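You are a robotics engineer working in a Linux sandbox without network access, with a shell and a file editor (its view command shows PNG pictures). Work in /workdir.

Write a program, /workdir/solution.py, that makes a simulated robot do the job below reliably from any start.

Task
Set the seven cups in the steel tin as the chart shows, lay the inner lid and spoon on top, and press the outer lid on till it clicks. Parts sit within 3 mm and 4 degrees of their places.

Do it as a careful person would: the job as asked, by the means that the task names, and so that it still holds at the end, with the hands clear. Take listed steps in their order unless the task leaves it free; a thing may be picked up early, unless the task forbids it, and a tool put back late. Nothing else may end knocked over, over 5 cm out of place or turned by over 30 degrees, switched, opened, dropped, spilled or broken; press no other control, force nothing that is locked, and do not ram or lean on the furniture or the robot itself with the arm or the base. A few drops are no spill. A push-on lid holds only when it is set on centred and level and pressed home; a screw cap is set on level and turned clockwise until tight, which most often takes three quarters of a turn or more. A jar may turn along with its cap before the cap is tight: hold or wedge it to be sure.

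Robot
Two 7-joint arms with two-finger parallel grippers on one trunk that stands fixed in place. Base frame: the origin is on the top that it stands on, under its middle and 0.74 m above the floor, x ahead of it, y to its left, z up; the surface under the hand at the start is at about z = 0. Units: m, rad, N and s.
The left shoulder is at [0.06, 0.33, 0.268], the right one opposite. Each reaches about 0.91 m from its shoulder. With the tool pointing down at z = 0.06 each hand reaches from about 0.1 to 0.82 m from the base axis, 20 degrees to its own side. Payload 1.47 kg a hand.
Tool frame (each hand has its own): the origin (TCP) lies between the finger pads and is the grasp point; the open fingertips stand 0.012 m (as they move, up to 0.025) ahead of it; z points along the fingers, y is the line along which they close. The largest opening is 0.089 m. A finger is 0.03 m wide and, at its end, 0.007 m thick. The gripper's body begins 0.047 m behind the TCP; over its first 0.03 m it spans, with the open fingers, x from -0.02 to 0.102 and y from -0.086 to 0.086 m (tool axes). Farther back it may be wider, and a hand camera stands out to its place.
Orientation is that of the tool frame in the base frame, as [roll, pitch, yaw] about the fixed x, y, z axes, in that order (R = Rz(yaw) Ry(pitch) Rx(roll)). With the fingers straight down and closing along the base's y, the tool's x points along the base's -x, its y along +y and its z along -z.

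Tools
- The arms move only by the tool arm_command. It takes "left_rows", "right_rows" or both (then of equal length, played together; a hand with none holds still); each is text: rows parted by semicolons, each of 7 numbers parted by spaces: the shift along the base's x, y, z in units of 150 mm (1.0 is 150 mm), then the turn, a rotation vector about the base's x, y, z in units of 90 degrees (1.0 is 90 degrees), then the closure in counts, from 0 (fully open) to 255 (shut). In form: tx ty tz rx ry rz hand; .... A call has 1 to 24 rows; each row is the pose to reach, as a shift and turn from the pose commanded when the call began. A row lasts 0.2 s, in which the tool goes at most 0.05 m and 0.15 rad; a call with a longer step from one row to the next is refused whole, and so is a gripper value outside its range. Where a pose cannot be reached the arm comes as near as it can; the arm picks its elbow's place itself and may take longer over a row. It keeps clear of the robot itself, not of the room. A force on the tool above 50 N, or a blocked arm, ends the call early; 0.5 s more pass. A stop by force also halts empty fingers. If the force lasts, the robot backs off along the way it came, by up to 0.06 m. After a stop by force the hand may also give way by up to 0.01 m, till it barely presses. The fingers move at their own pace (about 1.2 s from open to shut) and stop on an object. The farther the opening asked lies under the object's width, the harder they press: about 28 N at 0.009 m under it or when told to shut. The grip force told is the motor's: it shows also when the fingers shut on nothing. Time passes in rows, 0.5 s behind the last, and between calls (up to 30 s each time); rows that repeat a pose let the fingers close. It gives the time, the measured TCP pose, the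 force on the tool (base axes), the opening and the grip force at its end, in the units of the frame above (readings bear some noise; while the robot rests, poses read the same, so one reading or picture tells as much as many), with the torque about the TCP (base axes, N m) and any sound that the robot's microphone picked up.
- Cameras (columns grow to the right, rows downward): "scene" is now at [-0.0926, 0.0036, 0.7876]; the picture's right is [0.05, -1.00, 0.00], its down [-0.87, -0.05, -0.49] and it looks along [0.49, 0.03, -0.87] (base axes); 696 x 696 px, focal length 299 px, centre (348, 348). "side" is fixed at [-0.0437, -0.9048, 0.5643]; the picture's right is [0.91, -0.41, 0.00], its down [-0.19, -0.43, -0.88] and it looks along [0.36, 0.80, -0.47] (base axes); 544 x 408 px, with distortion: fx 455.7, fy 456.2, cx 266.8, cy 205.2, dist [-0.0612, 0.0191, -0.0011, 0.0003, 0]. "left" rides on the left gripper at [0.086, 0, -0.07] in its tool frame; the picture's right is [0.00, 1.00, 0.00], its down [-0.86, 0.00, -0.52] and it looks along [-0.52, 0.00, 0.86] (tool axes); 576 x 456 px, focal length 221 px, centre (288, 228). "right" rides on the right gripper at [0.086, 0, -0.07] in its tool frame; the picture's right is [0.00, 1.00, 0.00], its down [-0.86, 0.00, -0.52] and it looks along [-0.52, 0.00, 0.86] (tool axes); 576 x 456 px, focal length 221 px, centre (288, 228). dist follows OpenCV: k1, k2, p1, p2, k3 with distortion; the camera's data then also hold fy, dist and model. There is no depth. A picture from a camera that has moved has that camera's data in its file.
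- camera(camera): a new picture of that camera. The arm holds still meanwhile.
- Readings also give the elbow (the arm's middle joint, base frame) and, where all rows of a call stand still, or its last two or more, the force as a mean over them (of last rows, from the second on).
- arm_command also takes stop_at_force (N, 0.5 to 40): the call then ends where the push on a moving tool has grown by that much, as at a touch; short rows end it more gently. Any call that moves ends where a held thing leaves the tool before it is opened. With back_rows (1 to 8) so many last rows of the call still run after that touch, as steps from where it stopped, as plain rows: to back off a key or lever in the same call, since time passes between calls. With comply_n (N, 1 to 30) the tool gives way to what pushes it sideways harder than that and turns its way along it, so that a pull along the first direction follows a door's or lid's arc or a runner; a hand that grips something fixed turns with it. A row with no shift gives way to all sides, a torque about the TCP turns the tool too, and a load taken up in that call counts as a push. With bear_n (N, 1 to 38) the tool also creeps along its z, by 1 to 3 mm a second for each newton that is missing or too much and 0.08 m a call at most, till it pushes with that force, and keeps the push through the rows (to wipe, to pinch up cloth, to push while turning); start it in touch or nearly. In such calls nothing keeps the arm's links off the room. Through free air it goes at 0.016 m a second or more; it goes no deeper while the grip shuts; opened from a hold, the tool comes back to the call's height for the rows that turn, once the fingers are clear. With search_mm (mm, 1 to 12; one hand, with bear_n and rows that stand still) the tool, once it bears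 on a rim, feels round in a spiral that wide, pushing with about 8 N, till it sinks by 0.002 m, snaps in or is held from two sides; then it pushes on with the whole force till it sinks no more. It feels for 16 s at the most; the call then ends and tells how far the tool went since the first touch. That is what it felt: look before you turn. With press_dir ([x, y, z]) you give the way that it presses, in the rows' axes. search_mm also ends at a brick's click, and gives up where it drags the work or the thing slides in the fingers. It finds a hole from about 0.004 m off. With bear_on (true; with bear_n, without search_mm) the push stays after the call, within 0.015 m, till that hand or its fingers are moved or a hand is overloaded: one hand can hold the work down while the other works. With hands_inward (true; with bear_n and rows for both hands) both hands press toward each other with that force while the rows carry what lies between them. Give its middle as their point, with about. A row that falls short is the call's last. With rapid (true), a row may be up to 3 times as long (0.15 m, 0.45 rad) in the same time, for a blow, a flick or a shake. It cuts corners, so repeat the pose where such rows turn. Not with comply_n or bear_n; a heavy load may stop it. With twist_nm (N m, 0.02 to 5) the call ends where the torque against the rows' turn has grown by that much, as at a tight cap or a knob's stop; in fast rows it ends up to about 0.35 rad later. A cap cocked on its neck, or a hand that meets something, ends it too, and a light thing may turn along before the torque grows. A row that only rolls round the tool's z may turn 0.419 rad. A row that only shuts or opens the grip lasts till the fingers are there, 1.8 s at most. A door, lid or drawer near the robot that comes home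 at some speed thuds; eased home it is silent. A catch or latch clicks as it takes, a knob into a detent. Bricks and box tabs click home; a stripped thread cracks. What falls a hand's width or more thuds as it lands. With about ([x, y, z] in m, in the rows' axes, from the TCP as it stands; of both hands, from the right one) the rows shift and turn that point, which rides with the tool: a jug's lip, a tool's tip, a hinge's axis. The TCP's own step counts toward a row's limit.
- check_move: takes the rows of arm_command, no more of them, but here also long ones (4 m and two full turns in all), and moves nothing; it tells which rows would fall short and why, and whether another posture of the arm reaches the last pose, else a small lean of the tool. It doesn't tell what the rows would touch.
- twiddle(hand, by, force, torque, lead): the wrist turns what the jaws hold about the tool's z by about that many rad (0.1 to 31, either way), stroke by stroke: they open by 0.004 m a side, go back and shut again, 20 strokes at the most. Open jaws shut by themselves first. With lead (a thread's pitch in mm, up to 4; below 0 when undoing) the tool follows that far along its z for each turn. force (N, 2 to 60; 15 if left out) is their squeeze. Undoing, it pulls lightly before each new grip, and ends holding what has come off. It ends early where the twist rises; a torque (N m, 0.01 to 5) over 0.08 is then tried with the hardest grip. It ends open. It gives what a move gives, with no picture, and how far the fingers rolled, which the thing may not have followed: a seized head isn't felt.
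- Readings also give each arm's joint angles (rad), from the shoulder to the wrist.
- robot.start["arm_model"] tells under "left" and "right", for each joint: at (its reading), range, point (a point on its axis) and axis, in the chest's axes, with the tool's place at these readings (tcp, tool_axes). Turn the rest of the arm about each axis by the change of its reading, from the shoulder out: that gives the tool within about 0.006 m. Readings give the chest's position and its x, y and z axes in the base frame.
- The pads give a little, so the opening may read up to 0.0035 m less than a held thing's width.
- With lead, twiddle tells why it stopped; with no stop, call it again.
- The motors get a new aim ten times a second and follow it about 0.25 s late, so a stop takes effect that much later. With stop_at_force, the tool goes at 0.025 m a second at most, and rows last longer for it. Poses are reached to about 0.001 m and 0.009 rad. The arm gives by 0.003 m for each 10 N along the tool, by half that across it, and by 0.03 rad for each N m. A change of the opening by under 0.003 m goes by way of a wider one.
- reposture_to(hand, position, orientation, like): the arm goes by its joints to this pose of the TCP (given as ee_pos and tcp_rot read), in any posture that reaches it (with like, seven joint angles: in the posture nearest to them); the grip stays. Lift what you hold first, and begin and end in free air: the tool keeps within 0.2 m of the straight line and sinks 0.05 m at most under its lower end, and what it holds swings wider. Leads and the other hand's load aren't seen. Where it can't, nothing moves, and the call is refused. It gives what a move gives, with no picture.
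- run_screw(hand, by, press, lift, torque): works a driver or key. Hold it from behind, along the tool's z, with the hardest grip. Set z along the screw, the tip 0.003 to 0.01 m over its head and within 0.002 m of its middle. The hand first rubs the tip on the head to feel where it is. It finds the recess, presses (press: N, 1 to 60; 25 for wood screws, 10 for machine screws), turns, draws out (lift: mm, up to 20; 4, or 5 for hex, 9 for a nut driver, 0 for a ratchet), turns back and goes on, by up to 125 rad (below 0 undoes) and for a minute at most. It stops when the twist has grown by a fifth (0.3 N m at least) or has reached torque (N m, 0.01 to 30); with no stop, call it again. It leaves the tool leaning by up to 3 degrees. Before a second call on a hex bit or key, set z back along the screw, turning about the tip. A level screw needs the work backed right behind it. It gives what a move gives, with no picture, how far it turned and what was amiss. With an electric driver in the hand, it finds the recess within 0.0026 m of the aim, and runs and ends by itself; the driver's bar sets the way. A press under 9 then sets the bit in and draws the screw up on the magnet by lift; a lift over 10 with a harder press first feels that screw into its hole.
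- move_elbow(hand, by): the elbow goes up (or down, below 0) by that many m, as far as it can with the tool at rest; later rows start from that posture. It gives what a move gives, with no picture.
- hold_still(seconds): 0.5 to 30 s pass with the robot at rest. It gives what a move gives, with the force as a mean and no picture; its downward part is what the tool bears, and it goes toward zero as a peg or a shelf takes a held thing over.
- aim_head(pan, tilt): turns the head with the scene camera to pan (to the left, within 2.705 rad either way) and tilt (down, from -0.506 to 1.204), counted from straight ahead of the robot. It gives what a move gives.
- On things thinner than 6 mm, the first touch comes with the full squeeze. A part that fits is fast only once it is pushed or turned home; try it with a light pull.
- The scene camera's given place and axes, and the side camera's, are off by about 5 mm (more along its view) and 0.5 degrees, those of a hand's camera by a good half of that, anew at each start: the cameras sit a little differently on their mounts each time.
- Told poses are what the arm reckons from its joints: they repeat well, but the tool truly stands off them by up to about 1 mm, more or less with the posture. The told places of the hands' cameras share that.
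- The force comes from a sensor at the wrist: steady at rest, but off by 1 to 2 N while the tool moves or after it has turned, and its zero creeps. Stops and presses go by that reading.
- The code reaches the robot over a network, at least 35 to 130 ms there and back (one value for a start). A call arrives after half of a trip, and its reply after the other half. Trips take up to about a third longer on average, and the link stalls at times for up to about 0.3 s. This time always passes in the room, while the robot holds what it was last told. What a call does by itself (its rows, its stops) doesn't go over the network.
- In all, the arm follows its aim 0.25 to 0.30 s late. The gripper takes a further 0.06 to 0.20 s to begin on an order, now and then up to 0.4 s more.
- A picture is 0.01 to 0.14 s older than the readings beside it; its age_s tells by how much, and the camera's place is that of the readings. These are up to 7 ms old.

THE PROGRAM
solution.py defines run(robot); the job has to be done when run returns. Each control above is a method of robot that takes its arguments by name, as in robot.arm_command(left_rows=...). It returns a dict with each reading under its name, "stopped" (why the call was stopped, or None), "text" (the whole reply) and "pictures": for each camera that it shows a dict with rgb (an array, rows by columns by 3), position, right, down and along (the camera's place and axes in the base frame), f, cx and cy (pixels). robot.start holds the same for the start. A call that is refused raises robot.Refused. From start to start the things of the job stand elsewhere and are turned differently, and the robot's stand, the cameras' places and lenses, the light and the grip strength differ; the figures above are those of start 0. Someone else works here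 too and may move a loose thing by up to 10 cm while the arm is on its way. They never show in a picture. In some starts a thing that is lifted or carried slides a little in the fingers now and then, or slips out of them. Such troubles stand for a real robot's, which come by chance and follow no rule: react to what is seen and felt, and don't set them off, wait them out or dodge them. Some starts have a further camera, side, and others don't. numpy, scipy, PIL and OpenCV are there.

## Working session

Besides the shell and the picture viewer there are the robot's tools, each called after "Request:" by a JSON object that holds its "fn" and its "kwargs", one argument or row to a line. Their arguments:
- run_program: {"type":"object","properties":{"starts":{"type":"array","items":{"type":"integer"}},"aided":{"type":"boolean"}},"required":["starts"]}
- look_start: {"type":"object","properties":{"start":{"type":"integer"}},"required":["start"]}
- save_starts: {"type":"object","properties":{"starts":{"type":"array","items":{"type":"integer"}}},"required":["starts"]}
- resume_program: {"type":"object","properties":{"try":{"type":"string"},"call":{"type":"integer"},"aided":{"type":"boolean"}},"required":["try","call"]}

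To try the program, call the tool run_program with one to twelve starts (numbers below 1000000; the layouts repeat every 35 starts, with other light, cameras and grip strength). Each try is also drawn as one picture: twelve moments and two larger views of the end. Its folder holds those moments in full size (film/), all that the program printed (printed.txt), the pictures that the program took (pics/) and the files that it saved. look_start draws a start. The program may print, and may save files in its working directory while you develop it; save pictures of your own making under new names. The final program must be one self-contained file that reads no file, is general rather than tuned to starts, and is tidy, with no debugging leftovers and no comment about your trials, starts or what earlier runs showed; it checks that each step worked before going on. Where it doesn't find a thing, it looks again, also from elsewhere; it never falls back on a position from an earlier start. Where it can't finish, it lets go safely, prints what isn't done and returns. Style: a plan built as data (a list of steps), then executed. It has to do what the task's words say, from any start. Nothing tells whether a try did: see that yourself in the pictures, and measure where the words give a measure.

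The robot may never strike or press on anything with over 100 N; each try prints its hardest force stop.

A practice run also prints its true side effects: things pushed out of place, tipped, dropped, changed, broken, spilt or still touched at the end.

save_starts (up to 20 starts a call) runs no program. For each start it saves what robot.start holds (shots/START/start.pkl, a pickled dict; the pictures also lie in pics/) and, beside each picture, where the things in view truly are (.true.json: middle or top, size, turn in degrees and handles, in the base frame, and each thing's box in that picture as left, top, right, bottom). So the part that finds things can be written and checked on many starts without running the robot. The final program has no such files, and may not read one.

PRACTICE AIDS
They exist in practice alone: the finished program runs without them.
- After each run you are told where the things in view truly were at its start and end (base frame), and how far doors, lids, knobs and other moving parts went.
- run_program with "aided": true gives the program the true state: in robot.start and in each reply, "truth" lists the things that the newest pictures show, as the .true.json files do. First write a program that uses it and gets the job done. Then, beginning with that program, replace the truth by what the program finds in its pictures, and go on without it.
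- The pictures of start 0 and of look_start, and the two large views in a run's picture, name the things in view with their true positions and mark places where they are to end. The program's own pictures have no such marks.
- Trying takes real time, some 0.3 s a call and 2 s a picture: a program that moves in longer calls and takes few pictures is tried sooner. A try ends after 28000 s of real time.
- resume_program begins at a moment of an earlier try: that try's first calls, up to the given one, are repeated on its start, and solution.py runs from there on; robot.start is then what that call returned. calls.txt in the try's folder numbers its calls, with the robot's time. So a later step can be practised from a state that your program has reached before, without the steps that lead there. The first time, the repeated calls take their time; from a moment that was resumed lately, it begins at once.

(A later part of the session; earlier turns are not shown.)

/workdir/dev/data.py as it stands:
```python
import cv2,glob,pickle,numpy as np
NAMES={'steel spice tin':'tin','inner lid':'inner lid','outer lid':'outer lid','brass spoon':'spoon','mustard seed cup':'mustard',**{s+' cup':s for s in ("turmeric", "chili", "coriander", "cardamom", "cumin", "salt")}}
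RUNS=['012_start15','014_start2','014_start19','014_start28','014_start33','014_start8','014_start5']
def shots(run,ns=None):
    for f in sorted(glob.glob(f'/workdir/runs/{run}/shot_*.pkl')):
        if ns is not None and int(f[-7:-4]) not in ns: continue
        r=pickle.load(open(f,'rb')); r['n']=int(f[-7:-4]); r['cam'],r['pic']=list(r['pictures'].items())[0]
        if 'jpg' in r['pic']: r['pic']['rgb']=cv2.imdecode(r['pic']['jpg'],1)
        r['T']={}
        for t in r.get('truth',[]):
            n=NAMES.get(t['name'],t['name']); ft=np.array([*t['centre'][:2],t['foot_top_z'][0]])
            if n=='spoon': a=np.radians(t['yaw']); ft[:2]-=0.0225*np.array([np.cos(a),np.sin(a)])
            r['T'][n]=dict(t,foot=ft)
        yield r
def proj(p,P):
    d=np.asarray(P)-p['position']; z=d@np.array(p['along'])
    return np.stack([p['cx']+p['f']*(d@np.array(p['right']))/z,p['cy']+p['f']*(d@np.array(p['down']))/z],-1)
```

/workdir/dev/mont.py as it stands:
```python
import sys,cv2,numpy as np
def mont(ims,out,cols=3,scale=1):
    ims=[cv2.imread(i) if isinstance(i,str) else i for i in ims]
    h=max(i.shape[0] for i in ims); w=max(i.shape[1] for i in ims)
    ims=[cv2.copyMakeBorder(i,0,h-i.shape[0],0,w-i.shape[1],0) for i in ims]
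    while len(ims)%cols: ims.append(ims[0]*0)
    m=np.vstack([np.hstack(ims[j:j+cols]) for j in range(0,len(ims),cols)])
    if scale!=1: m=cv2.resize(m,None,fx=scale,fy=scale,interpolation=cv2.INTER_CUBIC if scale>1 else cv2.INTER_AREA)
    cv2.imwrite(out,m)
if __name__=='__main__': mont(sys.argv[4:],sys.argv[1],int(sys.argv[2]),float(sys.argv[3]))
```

Request:
{"fn": "run_program", "kwargs": {
  "starts": [1000,1001,1002,1003,1004,1005,1006,1007,1008,1009,1010,1011]
}}

```text
start 1000: the program ran to its end; ended at 600 s after 453 calls; force stops 0; side effects: none; picture: runs/040_start1000/film.png
truly, at the start (base frame, m): steel spice tin middle [0.279, -0.043, 0.032], turned -91.0 degrees; turmeric cup middle [0.409, -0.279, 0.018], turned 149.0 degrees; chili cup middle [0.306, -0.239, 0.018], turned 146.0 degrees; coriander cup middle [0.069, -0.115, 0.018], turned -40.0 degrees; mustard seed cup middle [0.191, -0.259, 0.018], turned 8.0 degrees; cardamom cup middle [0.332, -0.525, 0.018], turned 126.0 degrees; cumin cup middle [0.442, -0.096, 0.018], turned -108.0 degrees; salt cup middle [0.296, -0.36, 0.018], turned 69.0 degrees; inner lid middle [0.383, 0.431, 0.01], turned 146.0 degrees; brass spoon middle [0.461, 0.056, 0.007], turned -99.0 degrees; outer lid middle [0.263, 0.178, 0.018], turned 6.0 degrees; spice chart middle [0.609, -0.325, 0.133], turned -90.0 degrees; leaflet middle [0.613, 0.043, 0.133], turned -91.0 degrees; steelware carton middle [0.63, 0.445, 0.08], turned -88.0 degrees
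truly, at the end (base frame, m): steel spice tin middle [0.279, -0.044, 0.032], turned -91.0 degrees; turmeric cup middle [0.279, -0.045, 0.022], turned -166.0 degrees; chili cup middle [0.339, -0.045, 0.022], turned 123.0 degrees; coriander cup middle [0.309, -0.096, 0.022], turned 12.0 degrees; mustard seed cup middle [0.248, -0.096, 0.022], turned -29.0 degrees; cardamom cup middle [0.22, -0.045, 0.022], turned 164.0 degrees; cumin cup middle [0.25, 0.007, 0.022], turned -18.0 degrees; salt cup middle [0.309, 0.007, 0.022], turned 137.0 degrees; inner lid middle [0.28, -0.044, 0.05], turned 71.0 degrees; brass spoon middle [0.232, -0.044, 0.05], turned -89.0 degrees; outer lid middle [0.279, -0.044, 0.071], turned -17.0 degrees

start 1001: the program ran to its end; ended at 644 s after 496 calls; force stops 0; side effects: none; picture: runs/040_start1001/film.png
truly, at the start (base frame, m): steel spice tin middle [0.214, -0.066, 0.032], turned 2.0 degrees; turmeric cup middle [0.435, -0.192, 0.018], turned 77.0 degrees; chili cup middle [0.286, -0.475, 0.018], turned -118.0 degrees; coriander cup middle [0.262, -0.223, 0.018], turned -70.0 degrees; mustard seed cup middle [0.35, -0.226, 0.018], turned -93.0 degrees; cardamom cup middle [0.298, -0.348, 0.018], turned -60.0 degrees; cumin cup middle [0.157, -0.243, 0.018], turned 131.0 degrees; salt cup middle [0.181, -0.367, 0.018], turned 125.0 degrees; inner lid middle [0.373, 0.411, 0.01], turned -174.0 degrees; brass spoon middle [0.413, -0.095, 0.007], turned -141.0 degrees; outer lid middle [0.222, 0.173, 0.018], turned -78.0 degrees; spice chart middle [0.56, -0.412, 0.133], turned -101.0 degrees; leaflet middle [0.603, 0.062, 0.133], turned -91.0 degrees
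truly, at the end (base frame, m): steel spice tin middle [0.214, -0.066, 0.032], turned 2.0 degrees; turmeric cup middle [0.214, -0.066, 0.022], turned -21.0 degrees; chili cup middle [0.274, -0.066, 0.022], turned -88.0 degrees; coriander cup middle [0.244, -0.117, 0.022], turned -12.0 degrees; mustard seed cup middle [0.184, -0.117, 0.022], turned -56.0 degrees; cardamom cup middle [0.155, -0.065, 0.022], turned -63.0 degrees; cumin cup middle [0.185, -0.014, 0.022], turned -141.0 degrees; salt cup middle [0.244, -0.015, 0.022], turned -152.0 degrees; inner lid middle [0.215, -0.066, 0.05], turned 104.0 degrees; brass spoon middle [0.165, -0.066, 0.05], turned -91.0 degrees; outer lid middle [0.214, -0.066, 0.071], turned -25.0 degrees
lay turmeric: the turmeric does not show where it should
lay turmeric: stopped in row 5 (right hand): the held thing left the tool; the commanded pose is now the measured one

start 1002: the program ran to its end; ended at 597 s after 458 calls; force stops 0; side effects: none; picture: runs/040_start1002/film.png
truly, at the start (base frame, m): steel spice tin middle [0.221, -0.115, 0.032], turned -93.0 degrees; turmeric cup middle [0.312, -0.381, 0.018], turned -89.0 degrees; chili cup middle [0.413, -0.143, 0.018], turned -175.0 degrees; coriander cup middle [0.391, 0.009, 0.018], turned 61.0 degrees; mustard seed cup middle [0.185, -0.307, 0.018], turned 41.0 degrees; cardamom cup middle [0.352, -0.493, 0.018], turned 51.0 degrees; cumin cup middle [0.375, -0.245, 0.018], turned -82.0 degrees; salt cup middle [0.184, -0.477, 0.018], turned -28.0 degrees; inner lid middle [0.247, 0.372, 0.01], turned -101.0 degrees; brass spoon middle [0.375, 0.168, 0.007], turned 34.0 degrees; outer lid middle [0.215, 0.133, 0.018], turned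 -86.0 degrees; leaflet middle [0.569, 0.005, 0.133], turned -90.0 degrees; spice chart middle [0.534, -0.395, 0.133], turned -90.0 degrees
truly, at the end (base frame, m): steel spice tin middle [0.221, -0.116, 0.032], turned -93.0 degrees; turmeric cup middle [0.222, -0.116, 0.022], turned -22.0 degrees; chili cup middle [0.28, -0.117, 0.022], turned 139.0 degrees; coriander cup middle [0.251, -0.168, 0.022], turned 135.0 degrees; mustard seed cup middle [0.191, -0.167, 0.022], turned 124.0 degrees; cardamom cup middle [0.162, -0.116, 0.022], turned 81.0 degrees; cumin cup middle [0.191, -0.063, 0.022], turned 2.0 degrees; salt cup middle [0.251, -0.065, 0.022], turned 123.0 degrees; inner lid middle [0.222, -0.117, 0.05], turned -177.0 degrees; brass spoon middle [0.174, -0.116, 0.05], turned -90.0 degrees; outer lid middle [0.221, -0.116, 0.071], turned -101.0 degrees

start 1003: the program ran to its end; ended at 626 s after 473 calls; force stops 0; side effects: none; picture: runs/040_start1003/film.png
truly, at the start (base frame, m): steel spice tin middle [0.292, 0.051, 0.032], turned -90.0 degrees; turmeric cup middle [0.098, -0.163, 0.018], turned -20.0 degrees; chili cup middle [0.365, -0.222, 0.018], turned 103.0 degrees; coriander cup middle [0.218, -0.132, 0.018], turned -99.0 degrees; mustard seed cup middle [0.329, -0.132, 0.018], turned -120.0 degrees; cardamom cup middle [0.437, -0.337, 0.018], turned -156.0 degrees; cumin cup middle [0.449, 0.017, 0.018], turned -130.0 degrees; salt cup middle [0.265, -0.254, 0.018], turned -12.0 degrees; inner lid middle [0.221, 0.537, 0.01], turned -161.0 degrees; brass spoon middle [0.417, 0.372, 0.007], turned -38.0 degrees; outer lid middle [0.242, 0.287, 0.018], turned -14.0 degrees; steelware carton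 middle [0.63, 0.545, 0.08], turned -88.0 degrees; leaflet middle [0.614, 0.157, 0.133], turned -89.0 degrees; spice chart middle [0.612, -0.286, 0.133], turned -90.0 degrees
truly, at the end (base frame, m): steel spice tin middle [0.293, 0.05, 0.032], turned -90.0 degrees; turmeric cup middle [0.292, 0.051, 0.022], turned 47.0 degrees; chili cup middle [0.353, 0.049, 0.022], turned 51.0 degrees; coriander cup middle [0.322, -0.002, 0.022], turned -33.0 degrees; mustard seed cup middle [0.263, -0.001, 0.022], turned -105.0 degrees; cardamom cup middle [0.233, 0.051, 0.022], turned -140.0 degrees; cumin cup middle [0.265, 0.102, 0.022], turned 19.0 degrees; salt cup middle [0.323, 0.102, 0.022], turned -111.0 degrees; inner lid middle [0.293, 0.049, 0.05], turned 94.0 degrees; brass spoon middle [0.244, 0.05, 0.05], turned -89.0 degrees; outer lid middle [0.293, 0.05, 0.071], turned -22.0 degrees
lay turmeric: the turmeric does not show where it should

start 1004: the program ran to its end; ended at 437 s after 286 calls; force stops 0; side effects: none; picture: runs/040_start1004/film.png
truly, at the start (base frame, m): steel spice tin middle [0.237, -0.073, 0.032], turned 115.0 degrees; turmeric cup middle [0.345, -0.474, 0.018], turned -179.0 degrees; chili cup middle [0.201, -0.404, 0.018], turned -134.0 degrees; coriander cup middle [0.197, -0.269, 0.018], turned -92.0 degrees; mustard seed cup middle [0.447, -0.022, 0.018], turned -164.0 degrees; cardamom cup middle [0.424, -0.246, 0.018], turned 109.0 degrees; cumin cup middle [0.388, -0.357, 0.018], turned 2.0 degrees; salt cup middle [0.287, -0.278, 0.018], turned -55.0 degrees; inner lid middle [0.342, 0.437, 0.01], turned -139.0 degrees; brass spoon middle [0.44, 0.164, 0.007], turned 5.0 degrees; outer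 lid middle [0.286, 0.194, 0.018], turned -178.0 degrees; spice chart middle [0.609, -0.327, 0.133], turned -91.0 degrees; leaflet middle [0.609, 0.055, 0.133], turned -90.0 degrees; steelware carton middle [0.63, 0.445, 0.08], turned -88.0 degrees
truly, at the end (base frame, m): steel spice tin middle [0.236, -0.073, 0.032], turned 115.0 degrees; turmeric cup middle [0.314, -0.162, 0.028], turned -131.0 degrees; chili cup middle [0.201, -0.404, 0.018], turned -134.0 degrees; coriander cup middle [0.197, -0.269, 0.018], turned -92.0 degrees; mustard seed cup middle [0.447, -0.022, 0.018], turned -164.0 degrees; cardamom cup middle [0.424, -0.246, 0.018], turned 109.0 degrees; cumin cup middle [0.388, -0.357, 0.018], turned 2.0 degrees; salt cup middle [0.287, -0.278, 0.018], turned -55.0 degrees; inner lid middle [0.342, 0.437, 0.01], turned -139.0 degrees; brass spoon middle [0.44, 0.164, 0.007], turned 5.0 degrees; outer lid middle [0.286, 0.194, 0.018], turned -178.0 degrees
lay turmeric: the turmeric does not show where it should
lay turmeric: stopped in row 23 (right hand): the held thing left the tool; the commanded pose is now the measured one
Not done: lay turmeric, lay chili, lay cumin, lay mustard, lay salt, lay cardamom, lay coriander, tidy tin, lay inner lid, lay spoon, close outer lid

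start 1005: the program ran to its end; ended at 596 s after 472 calls; force stops 0; side effects: none; picture: runs/040_start1005/film.png
truly, at the start (base frame, m): steel spice tin middle [0.353, -0.085, 0.032], turned 20.0 degrees; turmeric cup middle [0.39, -0.261, 0.018], turned 146.0 degrees; chili cup middle [0.333, -0.362, 0.018], turned 149.0 degrees; coriander cup middle [0.179, -0.171, 0.018], turned 83.0 degrees; mustard seed cup middle [0.137, -0.051, 0.018], turned -94.0 degrees; cardamom cup middle [0.121, -0.444, 0.018], turned 137.0 degrees; cumin cup middle [0.18, -0.262, 0.018], turned -143.0 degrees; salt cup middle [0.355, -0.468, 0.018], turned -40.0 degrees; inner lid middle [0.311, 0.424, 0.01], turned 76.0 degrees; brass spoon middle [0.468, 0.157, 0.007], turned -68.0 degrees; outer lid middle [0.27, 0.181, 0.018], turned -91.0 degrees; spice chart middle [0.609, -0.325, 0.133], turned -90.0 degrees; leaflet middle [0.61, 0.059, 0.133], turned -91.0 degrees
truly, at the end (base frame, m): steel spice tin middle [0.354, -0.085, 0.032], turned 20.0 degrees; turmeric cup middle [0.353, -0.086, 0.022], turned 138.0 degrees; chili cup middle [0.414, -0.085, 0.022], turned 157.0 degrees; coriander cup middle [0.384, -0.136, 0.022], turned -174.0 degrees; mustard seed cup middle [0.324, -0.137, 0.022], turned -139.0 degrees; cardamom cup middle [0.295, -0.085, 0.022], turned -155.0 degrees; cumin cup middle [0.323, -0.033, 0.022], turned 38.0 degrees; salt cup middle [0.383, -0.034, 0.022], turned 43.0 degrees; inner lid middle [0.354, -0.085, 0.05], turned 8.0 degrees; brass spoon middle [0.305, -0.085, 0.05], turned -89.0 degrees; outer lid middle [0.354, -0.085, 0.071], turned -107.0 degrees

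start 1006: the program ran to its end; ended at 617 s after 481 calls; force stops 0; side effects: none; picture: runs/040_start1006/film.png
truly, at the start (base frame, m): steel spice tin middle [0.228, -0.014, 0.032], turned 6.0 degrees; turmeric cup middle [0.447, 0.013, 0.018], turned 1.0 degrees; chili cup middle [0.398, -0.142, 0.018], turned -62.0 degrees; coriander cup middle [0.451, -0.253, 0.018], turned 22.0 degrees; mustard seed cup middle [0.232, -0.426, 0.018], turned -157.0 degrees; cardamom cup middle [0.23, -0.223, 0.018], turned -29.0 degrees; cumin cup middle [0.327, -0.245, 0.018], turned -92.0 degrees; salt cup middle [0.365, -0.466, 0.018], turned -77.0 degrees; inner lid middle [0.401, 0.494, 0.01], turned -95.0 degrees; brass spoon middle [0.447, 0.266, 0.007], turned -92.0 degrees; outer lid middle [0.26, 0.237, 0.018], turned 66.0 degrees; spice chart middle [0.602, -0.34, 0.133], turned -90.0 degrees; leaflet middle [0.604, 0.115, 0.133], turned -94.0 degrees; steelware carton middle [0.63, 0.495, 0.08], turned -88.0 degrees
truly, at the end (base frame, m): steel spice tin middle [0.228, -0.014, 0.032], turned 6.0 degrees; turmeric cup middle [0.229, -0.014, 0.022], turned 15.0 degrees; chili cup middle [0.289, -0.014, 0.022], turned -92.0 degrees; coriander cup middle [0.258, -0.066, 0.022], turned 110.0 degrees; mustard seed cup middle [0.197, -0.065, 0.022], turned -51.0 degrees; cardamom cup middle [0.169, -0.014, 0.022], turned -36.0 degrees; cumin cup middle [0.2, 0.038, 0.022], turned 18.0 degrees; salt cup middle [0.259, 0.037, 0.022], turned 5.0 degrees; inner lid middle [0.229, -0.015, 0.05], turned 175.0 degrees; brass spoon middle [0.18, -0.013, 0.05], turned -90.0 degrees; outer lid middle [0.228, -0.014, 0.071], turned 104.0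 degrees
lay inner lid: stopped in row 3 (left hand): the held thing left the tool; the commanded pose is now the measured one

start 1007: the program ran to its end; ended at 791 s after 599 calls; force stops 0; side effects: none; picture: runs/040_start1007/film.png
truly, at the start (base frame, m): steel spice tin middle [0.243, 0.066, 0.032], turned 180.0 degrees; turmeric cup middle [0.423, -0.145, 0.018], turned -133.0 degrees; chili cup middle [0.34, -0.259, 0.018], turned -77.0 degrees; coriander cup middle [0.157, -0.119, 0.018], turned -29.0 degrees; mustard seed cup middle [0.442, -0.014, 0.018], turned -94.0 degrees; cardamom cup middle [0.217, -0.355, 0.018], turned 95.0 degrees; cumin cup middle [0.446, -0.28, 0.018], turned -58.0 degrees; salt cup middle [0.297, -0.148, 0.018], turned -20.0 degrees; inner lid middle [0.324, 0.535, 0.01], turned 119.0 degrees; brass spoon middle [0.438, 0.089, 0.007], turned 159.0 degrees; outer lid middle [0.342, 0.283, 0.018], turned -83.0 degrees; spice chart middle [0.61, -0.229, 0.133], turned -91.0 degrees; leaflet middle [0.609, 0.155, 0.133], turned -90.0 degrees
truly, at the end (base frame, m): steel spice tin middle [0.243, 0.066, 0.032], turned 180.0 degrees; turmeric cup middle [0.244, 0.066, 0.022], turned -116.0 degrees; chili cup middle [0.302, 0.066, 0.022], turned -9.0 degrees; coriander cup middle [0.273, 0.015, 0.022], turned -105.0 degrees; mustard seed cup middle [0.213, 0.015, 0.022], turned -63.0 degrees; cardamom cup middle [0.183, 0.066, 0.022], turned 117.0 degrees; cumin cup middle [0.213, 0.119, 0.022], turned -96.0 degrees; salt cup middle [0.272, 0.118, 0.022], turned 0.0 degrees; inner lid middle [0.244, 0.066, 0.05], turned 29.0 degrees; brass spoon middle [0.195, 0.066, 0.05], turned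 -90.0 degrees; outer lid middle [0.243, 0.066, 0.071], turned -128.0 degrees
lay turmeric: the turmeric does not show where it should
lay cumin: stopped in row 12 (right hand): the held thing left the tool; the commanded pose is now the measured one
lay cumin: stopped in row 5 (left hand): the held thing left the tool; the commanded pose is now the measured one
lay cumin: stopped in row 5 (left hand): the held thing left the tool; the commanded pose is now the measured one
lay mustard: stopped in row 5 (left hand): the held thing left the tool; the commanded pose is now the measured one
lay coriander: the right hand fell short

start 1008: the program ran to its end; ended at 1124 s after 771 calls; force stops 0; side effects: none; picture: runs/040_start1008/film.png
truly, at the start (base frame, m): steel spice tin middle [0.14, -0.153, 0.032], turned -89.0 degrees; turmeric cup middle [0.325, -0.217, 0.018], turned -157.0 degrees; chili cup middle [0.424, -0.55, 0.018], turned -52.0 degrees; coriander cup middle [0.427, -0.452, 0.018], turned 75.0 degrees; mustard seed cup middle [0.209, -0.303, 0.018], turned -114.0 degrees; cardamom cup middle [0.335, -0.316, 0.018], turned -157.0 degrees; cumin cup middle [0.249, -0.407, 0.018], turned 70.0 degrees; salt cup middle [0.229, -0.56, 0.018], turned -91.0 degrees; inner lid middle [0.296, 0.34, 0.01], turned -171.0 degrees; brass spoon middle [0.45, 0.168, 0.007], turned 88.0 degrees; outer lid middle [0.213, 0.086, 0.018], turned -64.0 degrees; leaflet middle [0.599, -0.026, 0.133], turned -86.0 degrees; orange panel middle [0.28, -1.079, 0.064], turned -90.0 degrees
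truly, at the end (base frame, m): steel spice tin middle [0.14, -0.154, 0.032], turned -89.0 degrees; turmeric cup middle [0.14, -0.153, 0.022], turned -150.0 degrees; chili cup middle [0.199, -0.154, 0.022], turned -22.0 degrees; coriander cup middle [0.17, -0.205, 0.022], turned 109.0 degrees; mustard seed cup middle [0.11, -0.207, 0.022], turned 104.0 degrees; cardamom cup middle [0.081, -0.155, 0.022], turned -64.0 degrees; cumin cup middle [0.109, -0.102, 0.022], turned 48.0 degrees; salt cup middle [0.169, -0.103, 0.022], turned 22.0 degrees; inner lid middle [0.14, -0.154, 0.05], turned 129.0 degrees; brass spoon middle [0.091, -0.155, 0.05], turned -92.0 degrees; outer lid middle [0.14, -0.154, 0.071], turned -56.0 degrees
lay cardamom: the cardamom needs another grip where it stands
lay coriander: the coriander does not show where it should

start 1009: the program ran to its end; ended at 504 s after 331 calls; force stops 0; side effects: none; picture: runs/040_start1009/film.png
truly, at the start (base frame, m): steel spice tin middle [0.255, 0.071, 0.032], turned -99.0 degrees; turmeric cup middle [0.216, -0.336, 0.018], turned 76.0 degrees; chili cup middle [0.164, -0.124, 0.018], turned 105.0 degrees; coriander cup middle [0.309, -0.118, 0.018], turned 113.0 degrees; mustard seed cup middle [0.44, -0.076, 0.018], turned -43.0 degrees; cardamom cup middle [0.13, -0.22, 0.018], turned -4.0 degrees; cumin cup middle [0.421, -0.223, 0.018], turned 41.0 degrees; salt cup middle [0.291, -0.225, 0.018], turned 69.0 degrees; inner lid middle [0.401, 0.582, 0.01], turned 52.0 degrees; brass spoon middle [0.455, 0.177, 0.007], turned 80.0 degrees; outer lid middle [0.274, 0.326, 0.018], turned -79.0 degrees; steelware carton middle [0.63, 0.545, 0.08], turned -88.0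 degrees; leaflet middle [0.613, 0.168, 0.133], turned -89.0 degrees; spice chart middle [0.609, -0.225, 0.133], turned -90.0 degrees
truly, at the end (base frame, m): steel spice tin middle [0.18, 0.032, 0.032], turned -97.0 degrees; turmeric cup middle [0.216, 0.047, 0.032], turned 120.0 degrees; chili cup middle [0.164, -0.124, 0.018], turned 105.0 degrees; coriander cup middle [0.309, -0.118, 0.018], turned 113.0 degrees; mustard seed cup middle [0.44, -0.076, 0.018], turned -43.0 degrees; cardamom cup middle [0.13, -0.22, 0.018], turned -4.0 degrees; cumin cup middle [0.421, -0.223, 0.018], turned 41.0 degrees; salt cup middle [0.291, -0.225, 0.018], turned 69.0 degrees; inner lid middle [0.401, 0.582, 0.01], turned 52.0 degrees; brass spoon middle [0.455, 0.177, 0.007], turned 80.0 degrees; outer lid middle [0.274, 0.326, 0.018], turned -79.0 degrees
lay turmeric: the tin does not show where it should
lay turmeric: the turmeric does not show where it should
Not done: lay turmeric, lay chili, lay cumin, lay mustard, lay salt, lay cardamom, lay coriander, tidy tin, lay inner lid, lay spoon, close outer lid

start 1010: the program ran to its end; ended at 611 s after 480 calls; force stops 0; side effects: none; picture: runs/040_start1010/film.png
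truly, at the start (base frame, m): steel spice tin middle [0.305, -0.031, 0.032], turned -88.0 degrees; turmeric cup middle [0.147, -0.454, 0.018], turned 96.0 degrees; chili cup middle [0.257, -0.279, 0.018], turned -145.0 degrees; coriander cup middle [0.113, -0.081, 0.018], turned -49.0 degrees; mustard seed cup middle [0.431, -0.219, 0.018], turned 80.0 degrees; cardamom cup middle [0.084, -0.2, 0.018], turned -80.0 degrees; cumin cup middle [0.342, -0.397, 0.018], turned -33.0 degrees; salt cup middle [0.463, -0.383, 0.018], turned 84.0 degrees; inner lid middle [0.233, 0.421, 0.01], turned -74.0 degrees; brass spoon middle [0.413, 0.331, 0.007], turned 90.0 degrees; outer lid middle [0.307, 0.179, 0.018], turned -89.0 degrees; spice chart middle [0.612, -0.34, 0.133], turned -90.0 degrees; leaflet middle [0.609, 0.055, 0.133], turned -90.0 degrees
truly, at the end (base frame, m): steel spice tin middle [0.305, -0.031, 0.032], turned -88.0 degrees; turmeric cup middle [0.305, -0.033, 0.022], turned -153.0 degrees; chili cup middle [0.366, -0.03, 0.022], turned -160.0 degrees; coriander cup middle [0.336, -0.083, 0.022], turned 57.0 degrees; mustard seed cup middle [0.275, -0.084, 0.022], turned 124.0 degrees; cardamom cup middle [0.246, -0.032, 0.022], turned -170.0 degrees; cumin cup middle [0.276, 0.021, 0.022], turned 102.0 degrees; salt cup middle [0.334, 0.019, 0.022], turned 99.0 degrees; inner lid middle [0.306, -0.032, 0.05], turned -149.0 degrees; brass spoon middle [0.258, -0.032, 0.05], turned -89.0 degrees; outer lid middle [0.305, -0.031, 0.071], turned -111.0 degrees

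start 1011: the program ran to its end; ended at 711 s after 568 calls; force stops 0; side effects: none; picture: runs/040_start1011/film.png
truly, at the start (base frame, m): steel spice tin middle [0.241, -0.085, 0.032], turned -91.0 degrees; turmeric cup middle [0.372, -0.389, 0.018], turned 71.0 degrees; chili cup middle [0.373, -0.568, 0.018], turned -151.0 degrees; coriander cup middle [0.066, -0.182, 0.018], turned -159.0 degrees; mustard seed cup middle [0.233, -0.253, 0.018], turned 0.0 degrees; cardamom cup middle [0.268, -0.371, 0.018], turned -97.0 degrees; cumin cup middle [0.33, -0.239, 0.018], turned -118.0 degrees; salt cup middle [0.177, -0.464, 0.018], turned -12.0 degrees; inner lid middle [0.257, 0.37, 0.01], turned 95.0 degrees; brass spoon middle [0.411, 0.295, 0.007], turned -175.0 degrees; outer lid middle [0.259, 0.135, 0.018], turned -88.0 degrees; leaflet middle [0.536, 0.043, 0.133], turned -96.0 degrees; orange panel middle [0.23, -1.029, 0.064], turned -90.0 degrees; green panel middle [0.34, -1.029, 0.064], turned -90.0 degrees; steelware carton middle [0.58, 0.395, 0.08], turned -88.0 degrees
truly, at the end (base frame, m): steel spice tin middle [0.241, -0.085, 0.032], turned -91.0 degrees; turmeric cup middle [0.242, -0.086, 0.022], turned 132.0 degrees; chili cup middle [0.302, -0.086, 0.022], turned -115.0 degrees; coriander cup middle [0.271, -0.137, 0.022], turned -129.0 degrees; mustard seed cup middle [0.211, -0.137, 0.022], turned 89.0 degrees; cardamom cup middle [0.181, -0.085, 0.022], turned -75.0 degrees; cumin cup middle [0.212, -0.033, 0.022], turned 18.0 degrees; salt cup middle [0.272, -0.035, 0.022], turned 140.0 degrees; inner lid middle [0.241, -0.085, 0.05], turned -159.0 degrees; brass spoon middle [0.193, -0.086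, 0.05], turned -90.0 degrees; outer lid middle [0.241, -0.085, 0.071], turned -111.0 degrees
lay inner lid: the inner lid needs another grip where it stands
```

View /workdir/runs/040_start1009/film.png

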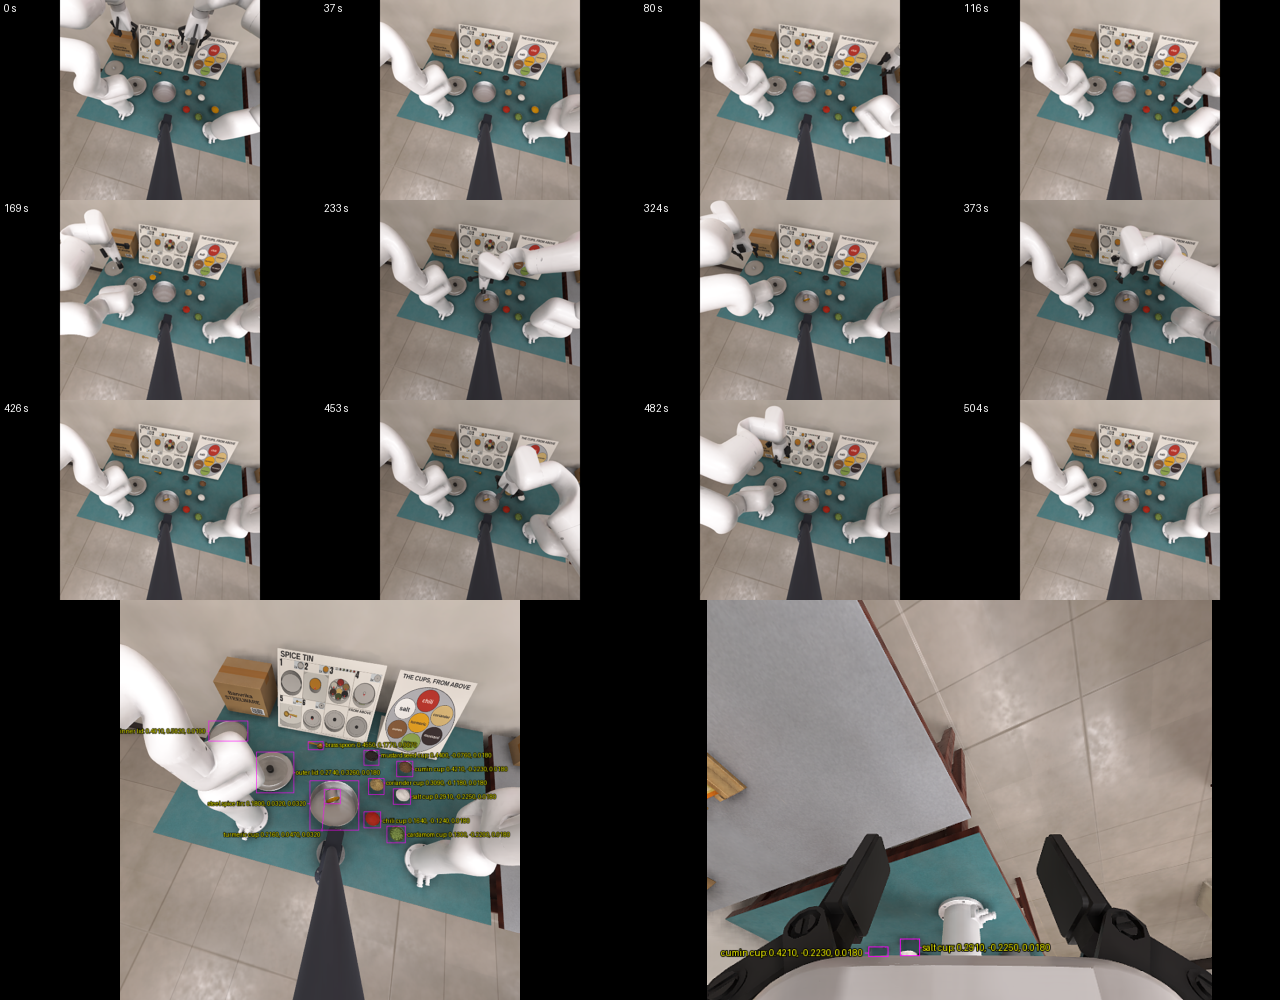

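```bash
cd /workdir/runs; ls 040_start1009/pics | grep png | tr '\n' ' '; echo; ls 040_start1004/pics | grep png | tr '\n' ' '; echo; grep -n camera 040_start1009/calls.txt | tr '\n' ';' | cut -c1-1500; echo; grep camera 040_start1004/calls.txt | tr '\n' ';' | cut -c1-1500
```

```text
000_left.png 000_right.png 000_scene.png 000_side.png 007_scene.png 013_left.png 021_right.png 023_scene.png 030_left.png 034_left.png 039_left.png 044_left.png 056_right.png 060_right.png 065_right.png 070_right.png 072_scene.png 081_right.png 086_right.png 102_right.png 117_left.png 122_left.png 126_left.png 133_left.png 145_left.png 147_left.png 149_scene.png 161_right.png 164_right.png 166_scene.png 170_right.png 174_right.png 185_left.png 189_left.png 198_right.png 200_scene.png 204_right.png 206_scene.png 210_right.png 212_scene.png 216_right.png 218_scene.png 225_left.png 227_scene.png 231_left.png 233_scene.png 237_left.png 239_scene.png 243_left.png 245_scene.png 252_right.png 254_scene.png 258_right.png 260_scene.png 264_right.png 266_scene.png 271_right.png 273_scene.png 280_left.png 282_scene.png 286_left.png 288_scene.png 292_left.png 294_scene.png 299_left.png 301_scene.png 309_right.png 311_scene.png 315_right.png 317_scene.png 321_right.png 323_scene.png 327_right.png 329_scene.png 336_left.png 338_scene.png 342_left.png 344_scene.png 348_left.png 350_scene.png 354_left.png 356_scene.png 
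000_left.png 000_right.png 000_scene.png 000_side.png 007_scene.png 013_left.png 020_right.png 023_scene.png 031_left.png 036_left.png 041_left.png 045_left.png 060_right.png 064_right.png 069_right.png 074_right.png 076_scene.png 084_right.png 089_right.png 092_right.png 094_scene.png 100_right.png 105_right.png 110_right.png 119_right.png 121_scene.png 125_right.png 130_right.png 141_left.png 145_left.png 156_right.png 158_scene.png 162_right.png 164_scene.png 168_right.png 170_scene.png 174_right.png 176_scene.png 183_left.png 185_scene.png 189_left.png 191_scene.png 195_left.png 197_scene.png 201_left.png 203_scene.png 210_right.png 212_scene.png 216_right.png 218_scene.png 222_right.png 224_scene.png 229_right.png 231_scene.png 238_left.png 240_scene.png 244_left.png 246_scene.png 251_left.png 253_scene.png 261_right.png 263_scene.png 267_right.png 269_scene.png 273_right.png 275_scene.png 279_right.png 281_scene.png 288_left.png 290_scene.png 294_left.png 296_scene.png 300_left.png 302_scene.png 306_left.png 308_scene.png 
6:6 13.5 s camera;11:11 21.4 s camera;17:17 34.6 s camera;19:19 36.9 s camera;24:24 49.4 s camera;28:28 53.9 s camera;32:32 58.4 s camera;36:36 62.9 s camera;45:45 85.2 s camera;49:49 89.7 s camera;53:53 94.2 s camera;57:57 98.8 s camera;59:59 102.6 s camera;67:67 113.5 s camera;71:71 117.6 s camera;84:84 142.6 s camera;96:96 173.4 s camera;100:100 179.0 s camera;104:104 185.6 s camera;110:110 191.8 s camera;121:121 201.6 s camera;123:123 203.7 s camera;125:125 206.0 s camera;136:136 228.2 s camera;139:139 231.2 s camera;141:141 233.4 s camera;145:145 237.3 s camera;149:149 242.2 s camera;158:158 266.3 s camera;162:162 271.4 s camera;170:170 287.3 s camera;172:172 289.4 s camera;176:176 293.8 s camera;178:178 295.9 s camera;182:182 300.3 s camera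;184:184 302.4 s camera;188:188 309.9 s camera;190:190 312.1 s camera;197:197 321.7 s camera;199:199 323.8 s camera;203:203 328.2 s camera;205:205 330.5 s camera;209:209 335.1 s camera;211:211 337.2 s camera;215:215 344.4 s camera;217:217 346.6 s camera;224:224 356.5 s camera;226:226 358.6 s camera;230:230 363.7 s camera;232:232 365.8 s camera;236:236 371.0 s camera;238:238 373.1 s camera;243:243 383.0 s camera;245:245 385.1 s camera;252:252 394.7 s camera;254:254 396.7 s camera;258:258 402.9 s camera;260:260 405.1 s camera;264:264 410.3 s camera;266:266 412.6 s camera;271:271 423.4 s camera;273:273 425.6 s camera;281:281 437.4 s camera;283:283 439.5 s camera;287:287 443.9 s camera;289:289 446.1 s camera;293:293 450.6 s camera;295:295

6 12.7 s camera;11 22.4 s camera;17 33.8 s camera;19 36.1 s camera;25 51.4 s camera;29 56.0 s camera;33 60.5 s camera;37 65.1 s camera;47 95.0 s camera;51 99.5 s camera;55 104.1 s camera;59 108.7 s camera;61 112.5 s camera;68 122.4 s camera;72 126.7 s camera;75 129.8 s camera;77 132.0 s camera;83 138.7 s camera;87 143.3 s camera;91 150.1 s camera;99 162.2 s camera;101 164.4 s camera;105 168.3 s camera;109 173.6 s camera;118 197.6 s camera;122 202.8 s camera;131 223.3 s camera;133 225.6 s camera;137 230.0 s camera;139 232.1 s camera;143 236.5 s camera;145 238.7 s camera;149 246.0 s camera;151 248.1 s camera;158 259.0 s camera;160 261.2 s camera;164 265.9 s camera;166 267.9 s camera;170 272.3 s camera;172 274.5 s camera;176 282.5 s camera;178 284.6 s camera;185 295.3 s camera;187 297.4 s camera;191 302.5 s camera;193 304.6 s camera;197 309.9 s camera;199 312.1 s camera;204 323.0 s camera;206 325.1 s camera;213 335.1 s camera;215 337.2 s camera;219 345.1 s camera;221 347.2 s camera;226 357.0 s camera;228 359.1 s camera;236 370.8 s camera;238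 372.9 s camera;242 377.3 s camera;244 379.4 s camera;248 383.9 s camera;250 386.1 s camera;254 393.5 s camera;256 395.6 s camera;263 406.9 s camera;265 409.0 s camera;269 413.3 s camera;271 415.4 s camera;275 419.9 s camera;277 422.1 s camera;281 429.2 s camera;283 431.4 s camera;
```

```bash
cd /workdir/dev; cat > pics.py <<'E'
import sys,cv2,glob
from mont import mont
run=sys.argv[1]; ims=[]
for n in sys.argv[2:]:
    f=[x for x in glob.glob(f'/workdir/runs/{run}/pics/{int(n):03d}_*.png')][0]
    im=cv2.resize(cv2.imread(f),(576,456)); cv2.putText(im,f.split('/')[-1],(5,18),0,.6,(0,255,255),2); ims.append(im)
mont(ims,'../view/a.png',min(len(ims),3 if len(ims)>4 else 2))
E
./py pics.py 040_start1009 102 126 133 145 147 161; cp ../view/a.png ../view/b.png; ./py pics.py 040_start1004 105 110 119 125; sed -n 96,128p ../runs/040_start1009/calls.txt | tr '\n' ';'; echo; sed -n 84,104p ../runs/040_start1004/calls.txt | tr '\n' ';'
```

```text
96 173.4 s camera;97 175.7 s arm_command;98 177.7 s arm_command;99 178.8 s hold_still;100 179.0 s camera;101 182.3 s arm_command;102 184.3 s arm_command;103 185.4 s hold_still;104 185.6 s camera;105 186.9 s arm_command;106 188.6 s arm_command;107 188.7 s check_move;108 190.6 s arm_command;109 191.7 s hold_still;110 191.8 s camera;111 192.1 s check_move;112 192.3 s check_move;113 193.1 s arm_command;114 194.2 s arm_command;115 195.2 s arm_command;116 196.7 s arm_command;117 197.6 s arm_command;118 198.8 s arm_command;119 200.3 s arm_command;120 201.4 s hold_still;121 201.6 s camera;122 203.5 s hold_still;123 203.7 s camera;124 205.8 s hold_still;125 206.0 s camera;126 207.2 s check_move;127 212.7 s arm_command;128 213.9 s arm_command;
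84 140.8 s arm_command;85 142.1 s arm_command;86 143.2 s hold_still;87 143.3 s camera;88 146.8 s arm_command;89 148.9 s arm_command;90 150.0 s hold_still;91 150.1 s camera;92 151.5 s arm_command;93 153.2 s arm_command;94 153.4 s check_move;95 158.8 s arm_command;96 159.9 s arm_command;97 161.0 s arm_command;98 162.1 s hold_still;99 162.2 s camera;100 164.3 s hold_still;101 164.4 s camera;102 165.5 s check_move;103 167.0 s arm_command;104 168.2 s hold_still;
```

View /workdir/view/b.png

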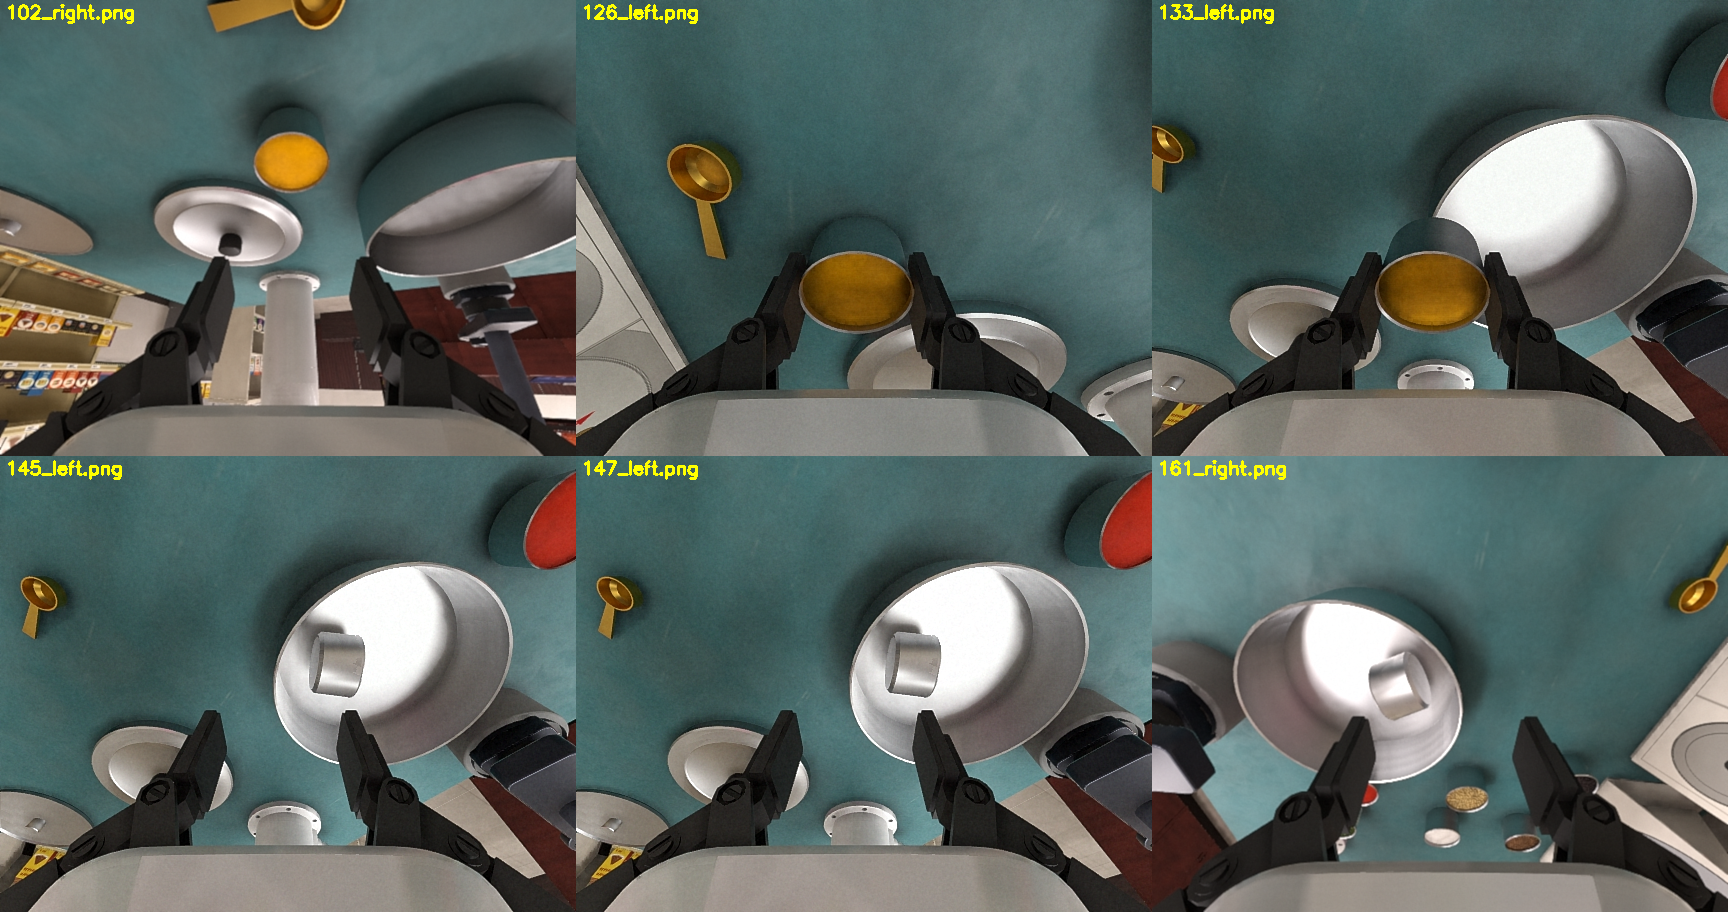

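View /workdir/view/a.png

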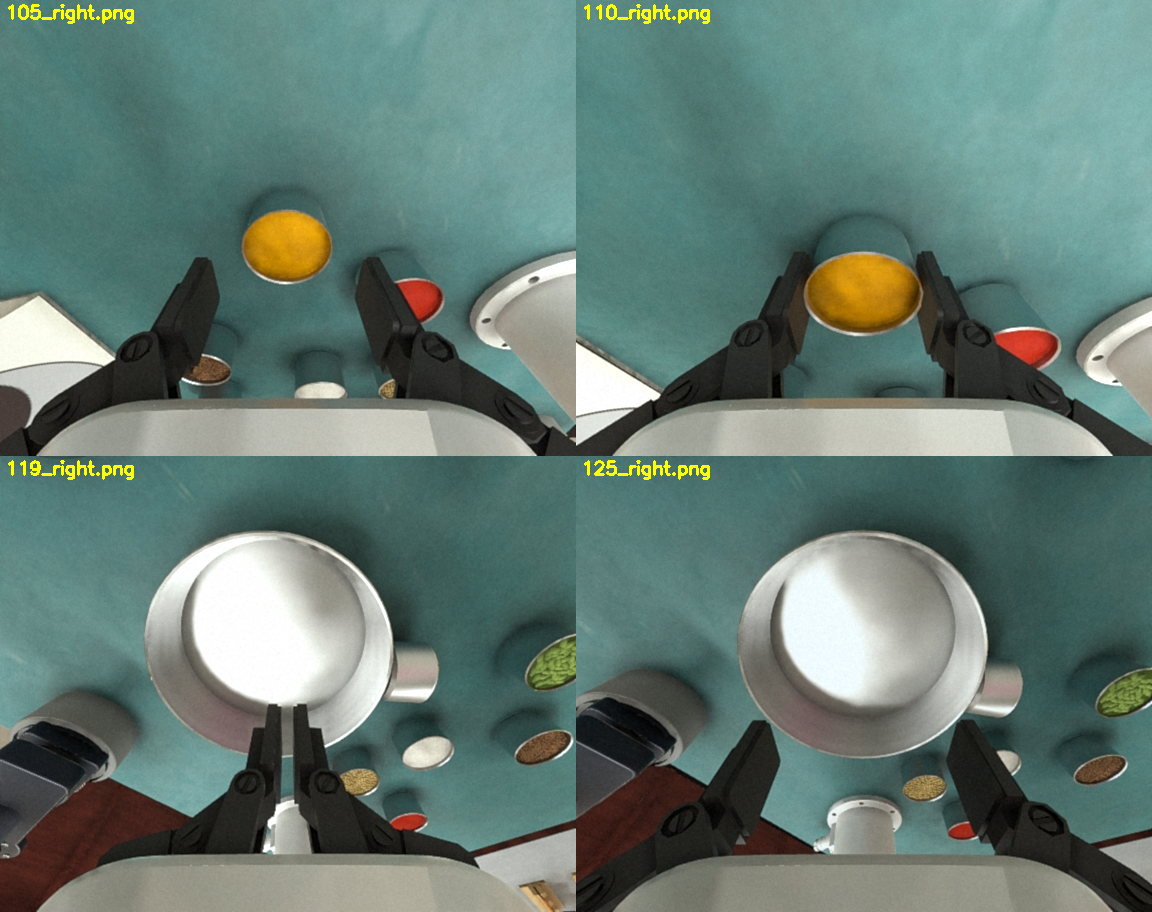

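```bash
cd /workdir/runs; for f in 02[678]*/log.txt 03[0369]*/log.txt; do grep -A1 MOVED $f | grep -B1 "does not show\|another grip\|has gone" | grep MOVED | sed "s|^|${f%/log.txt} |"; done | cut -c1-120; echo; grep -h "MOVED tin" */log.txt | head -20; grep -l "tin does not show\|tin has gone" */log.txt */printed.txt
```

```text
737 #97 MOVED tin [305. -31.   0.] [305. -21.   0.] 0
684 #98 MOVED tin [250.   5.   0.] [253.   8.   0.] 0
040_start1009/printed.txt
```

```bash
cd /workdir/dev; cat slip_eval.py; ./py slip_eval.py 2>&1 | tail -60 | cut -c1-170
```

```text
import glob,pickle,os,sys,re,numpy as np
from data import NAMES
n=0
for d in ['026','027','028','030','033','036']:
  for run in sorted(glob.glob(f'/workdir/runs/{d}_*')):
    for l in open(run+'/log.txt'):
        m=re.match(r'\d+ #(\d+) ([a-z ]+): (.*(left the tool|slipped out).*)',l)
        if not m: continue
        k=int(m[1]); part=m[2]; P=[]
        for j in range(k,k+5):
            f=f'{run}/shot_{j:03d}.pkl'
            if os.path.exists(f):
                r=pickle.load(open(f,'rb')); T={NAMES.get(t['name']):t for t in r.get('truth',[])}
                if part in T: P.append((j,T[part],r['feet'].get('tin')))
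        a=[p for p in P if p[0]==k]; b=[p for p in P if p[0]>k]
        if not b: print(os.path.basename(run),part,'?'); continue
        t=b[0][1]; tin=b[0][2]
        print(os.path.basename(run)[:3],os.path.basename(run)[9:],part,re.sub(r' \(.*','',m[3])[:22],'| moved',a and round(np.linalg.norm(np.subtract(t['centre'],a[0][1]['centre'])[:2])*1000),'z',round(t['foot_top_z'][0]*1000),'tilt',t['tilt'],'from tin',tin is not None and round(np.linalg.norm(t['centre'][:2]-tin[:2])*1000))
026 148 spoon stopped in row 11 | moved 159 z 0 tilt 0 from tin 247
026 149 turmeric stopped in row 2 | moved 0 z 0 tilt 0 from tin 528
026 149 cardamom stopped in row 5 | moved 77 z 0 tilt 0 from tin 318
026 149 cardamom stopped in row 5 | moved 1 z 0 tilt 0 from tin 317
026 149 spoon stopped in row 2 | moved 21 z 0 tilt 0 from tin 257
026 154 chili stopped in row 11 | moved 176 z 0 tilt 0 from tin 139
026 156 turmeric stopped in row 7 | moved 172 z 0 tilt 0 from tin 360
026 156 coriander stopped in row 7 | moved 4 z 0 tilt 0 from tin 165
027 159 turmeric stopped in row 5 | moved 1 z 0 tilt 0 from tin 296
027 159 salt stopped in row 9 | moved 212 z 0 tilt 0 from tin 210
027 159 outer lid stopped in row 5 | moved 1 z 0 tilt 0 from tin 260
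027 160 inner lid stopped in row 9 | moved 123 z 0 tilt 0 from tin 371
027 161 mustard stopped in row 3 | moved 24 z 0 tilt 0 from tin 189
027 165 cardamom stopped in row 10 | moved 125 z 0 tilt 0 from tin 173
028 170 salt stopped in row 8 | moved 70 z 0 tilt 0 from tin 337
028 172 cumin stopped in row 3 | moved 0 z 0 tilt 0 from tin 218
028 172 salt stopped in row 5 | moved 1 z 0 tilt 0 from tin 196
028 172 coriander stopped in row 13 | moved 123 z 0 tilt 0 from tin 304
028 172 inner lid the inner lid has slip | moved 0 z 0 tilt 0 from tin 483
028 174 turmeric stopped in row 5 | moved 12 z 0 tilt 0 from tin 347
028 174 salt stopped in row 5 | moved 10 z 0 tilt 0 from tin 305
028 174 coriander stopped in row 4 | moved 83 z -11 tilt 89 from tin 111
028 178 turmeric stopped in row 8 | moved 37 z 0 tilt 0 from tin 311
028 178 coriander stopped in row 5 | moved 0 z 0 tilt 0 from tin 382
028 178 inner lid the inner lid has slip | moved 3 z 0 tilt 0 from tin 473
030 170 turmeric the turmeric has slipp | moved 241 z 0 tilt 0 from tin 284
030 170 turmeric the turmeric has slipp | moved 1 z 4 tilt 0 from tin 2
030 184 cardamom stopped in row 5 | moved 9 z 0 tilt 0 from tin 313
030 186 salt the salt has slipped o | moved 136 z 0 tilt 0 from tin 366
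030 186 salt stopped in row 14 | moved 171 z 0 tilt 0 from tin 233
030 186 spoon stopped in row 5 | moved 4 z 0 tilt 0 from tin 377
030 187 cumin stopped in row 5 | moved 10 z 0 tilt 0 from tin 303
030 188 inner lid the inner lid has slip | moved 3 z 0 tilt 0 from tin 488
033 194 mustard stopped in row 5 | moved 6 z 0 tilt 0 from tin 200
033 197 cumin stopped in row 5 | moved 1 z 0 tilt 0 from tin 200
033 197 mustard stopped in row 2 | moved 21 z 0 tilt 0 from tin 219
033 200 turmeric stopped in row 9 | moved 161 z 4 tilt 0 from tin 21
033 201 turmeric stopped in row 5 | moved 21 z 0 tilt 0 from tin 209
033 201 coriander stopped in row 3 | moved 0 z 0 tilt 0 from tin 281
036 203 chili stopped in row 5 | moved 3 z 0 tilt 0 from tin 487
036 206 spoon the spoon has slipped  | moved 35 z 0 tilt 0 from tin 391
036 207 coriander stopped in row 5 | moved 9 z 0 tilt 0 from tin 271
036 207 coriander stopped in row 5 | moved 1 z 0 tilt 0 from tin 270
036 210 turmeric stopped in row 12 | moved 339 z 4 tilt 0 from tin 21
036 210 mustard stopped in row 5 | moved 4 z 0 tilt 0 from tin 294
036 210 coriander stopped in row 13 | moved 146 z 4 tilt 0 from tin 59
```

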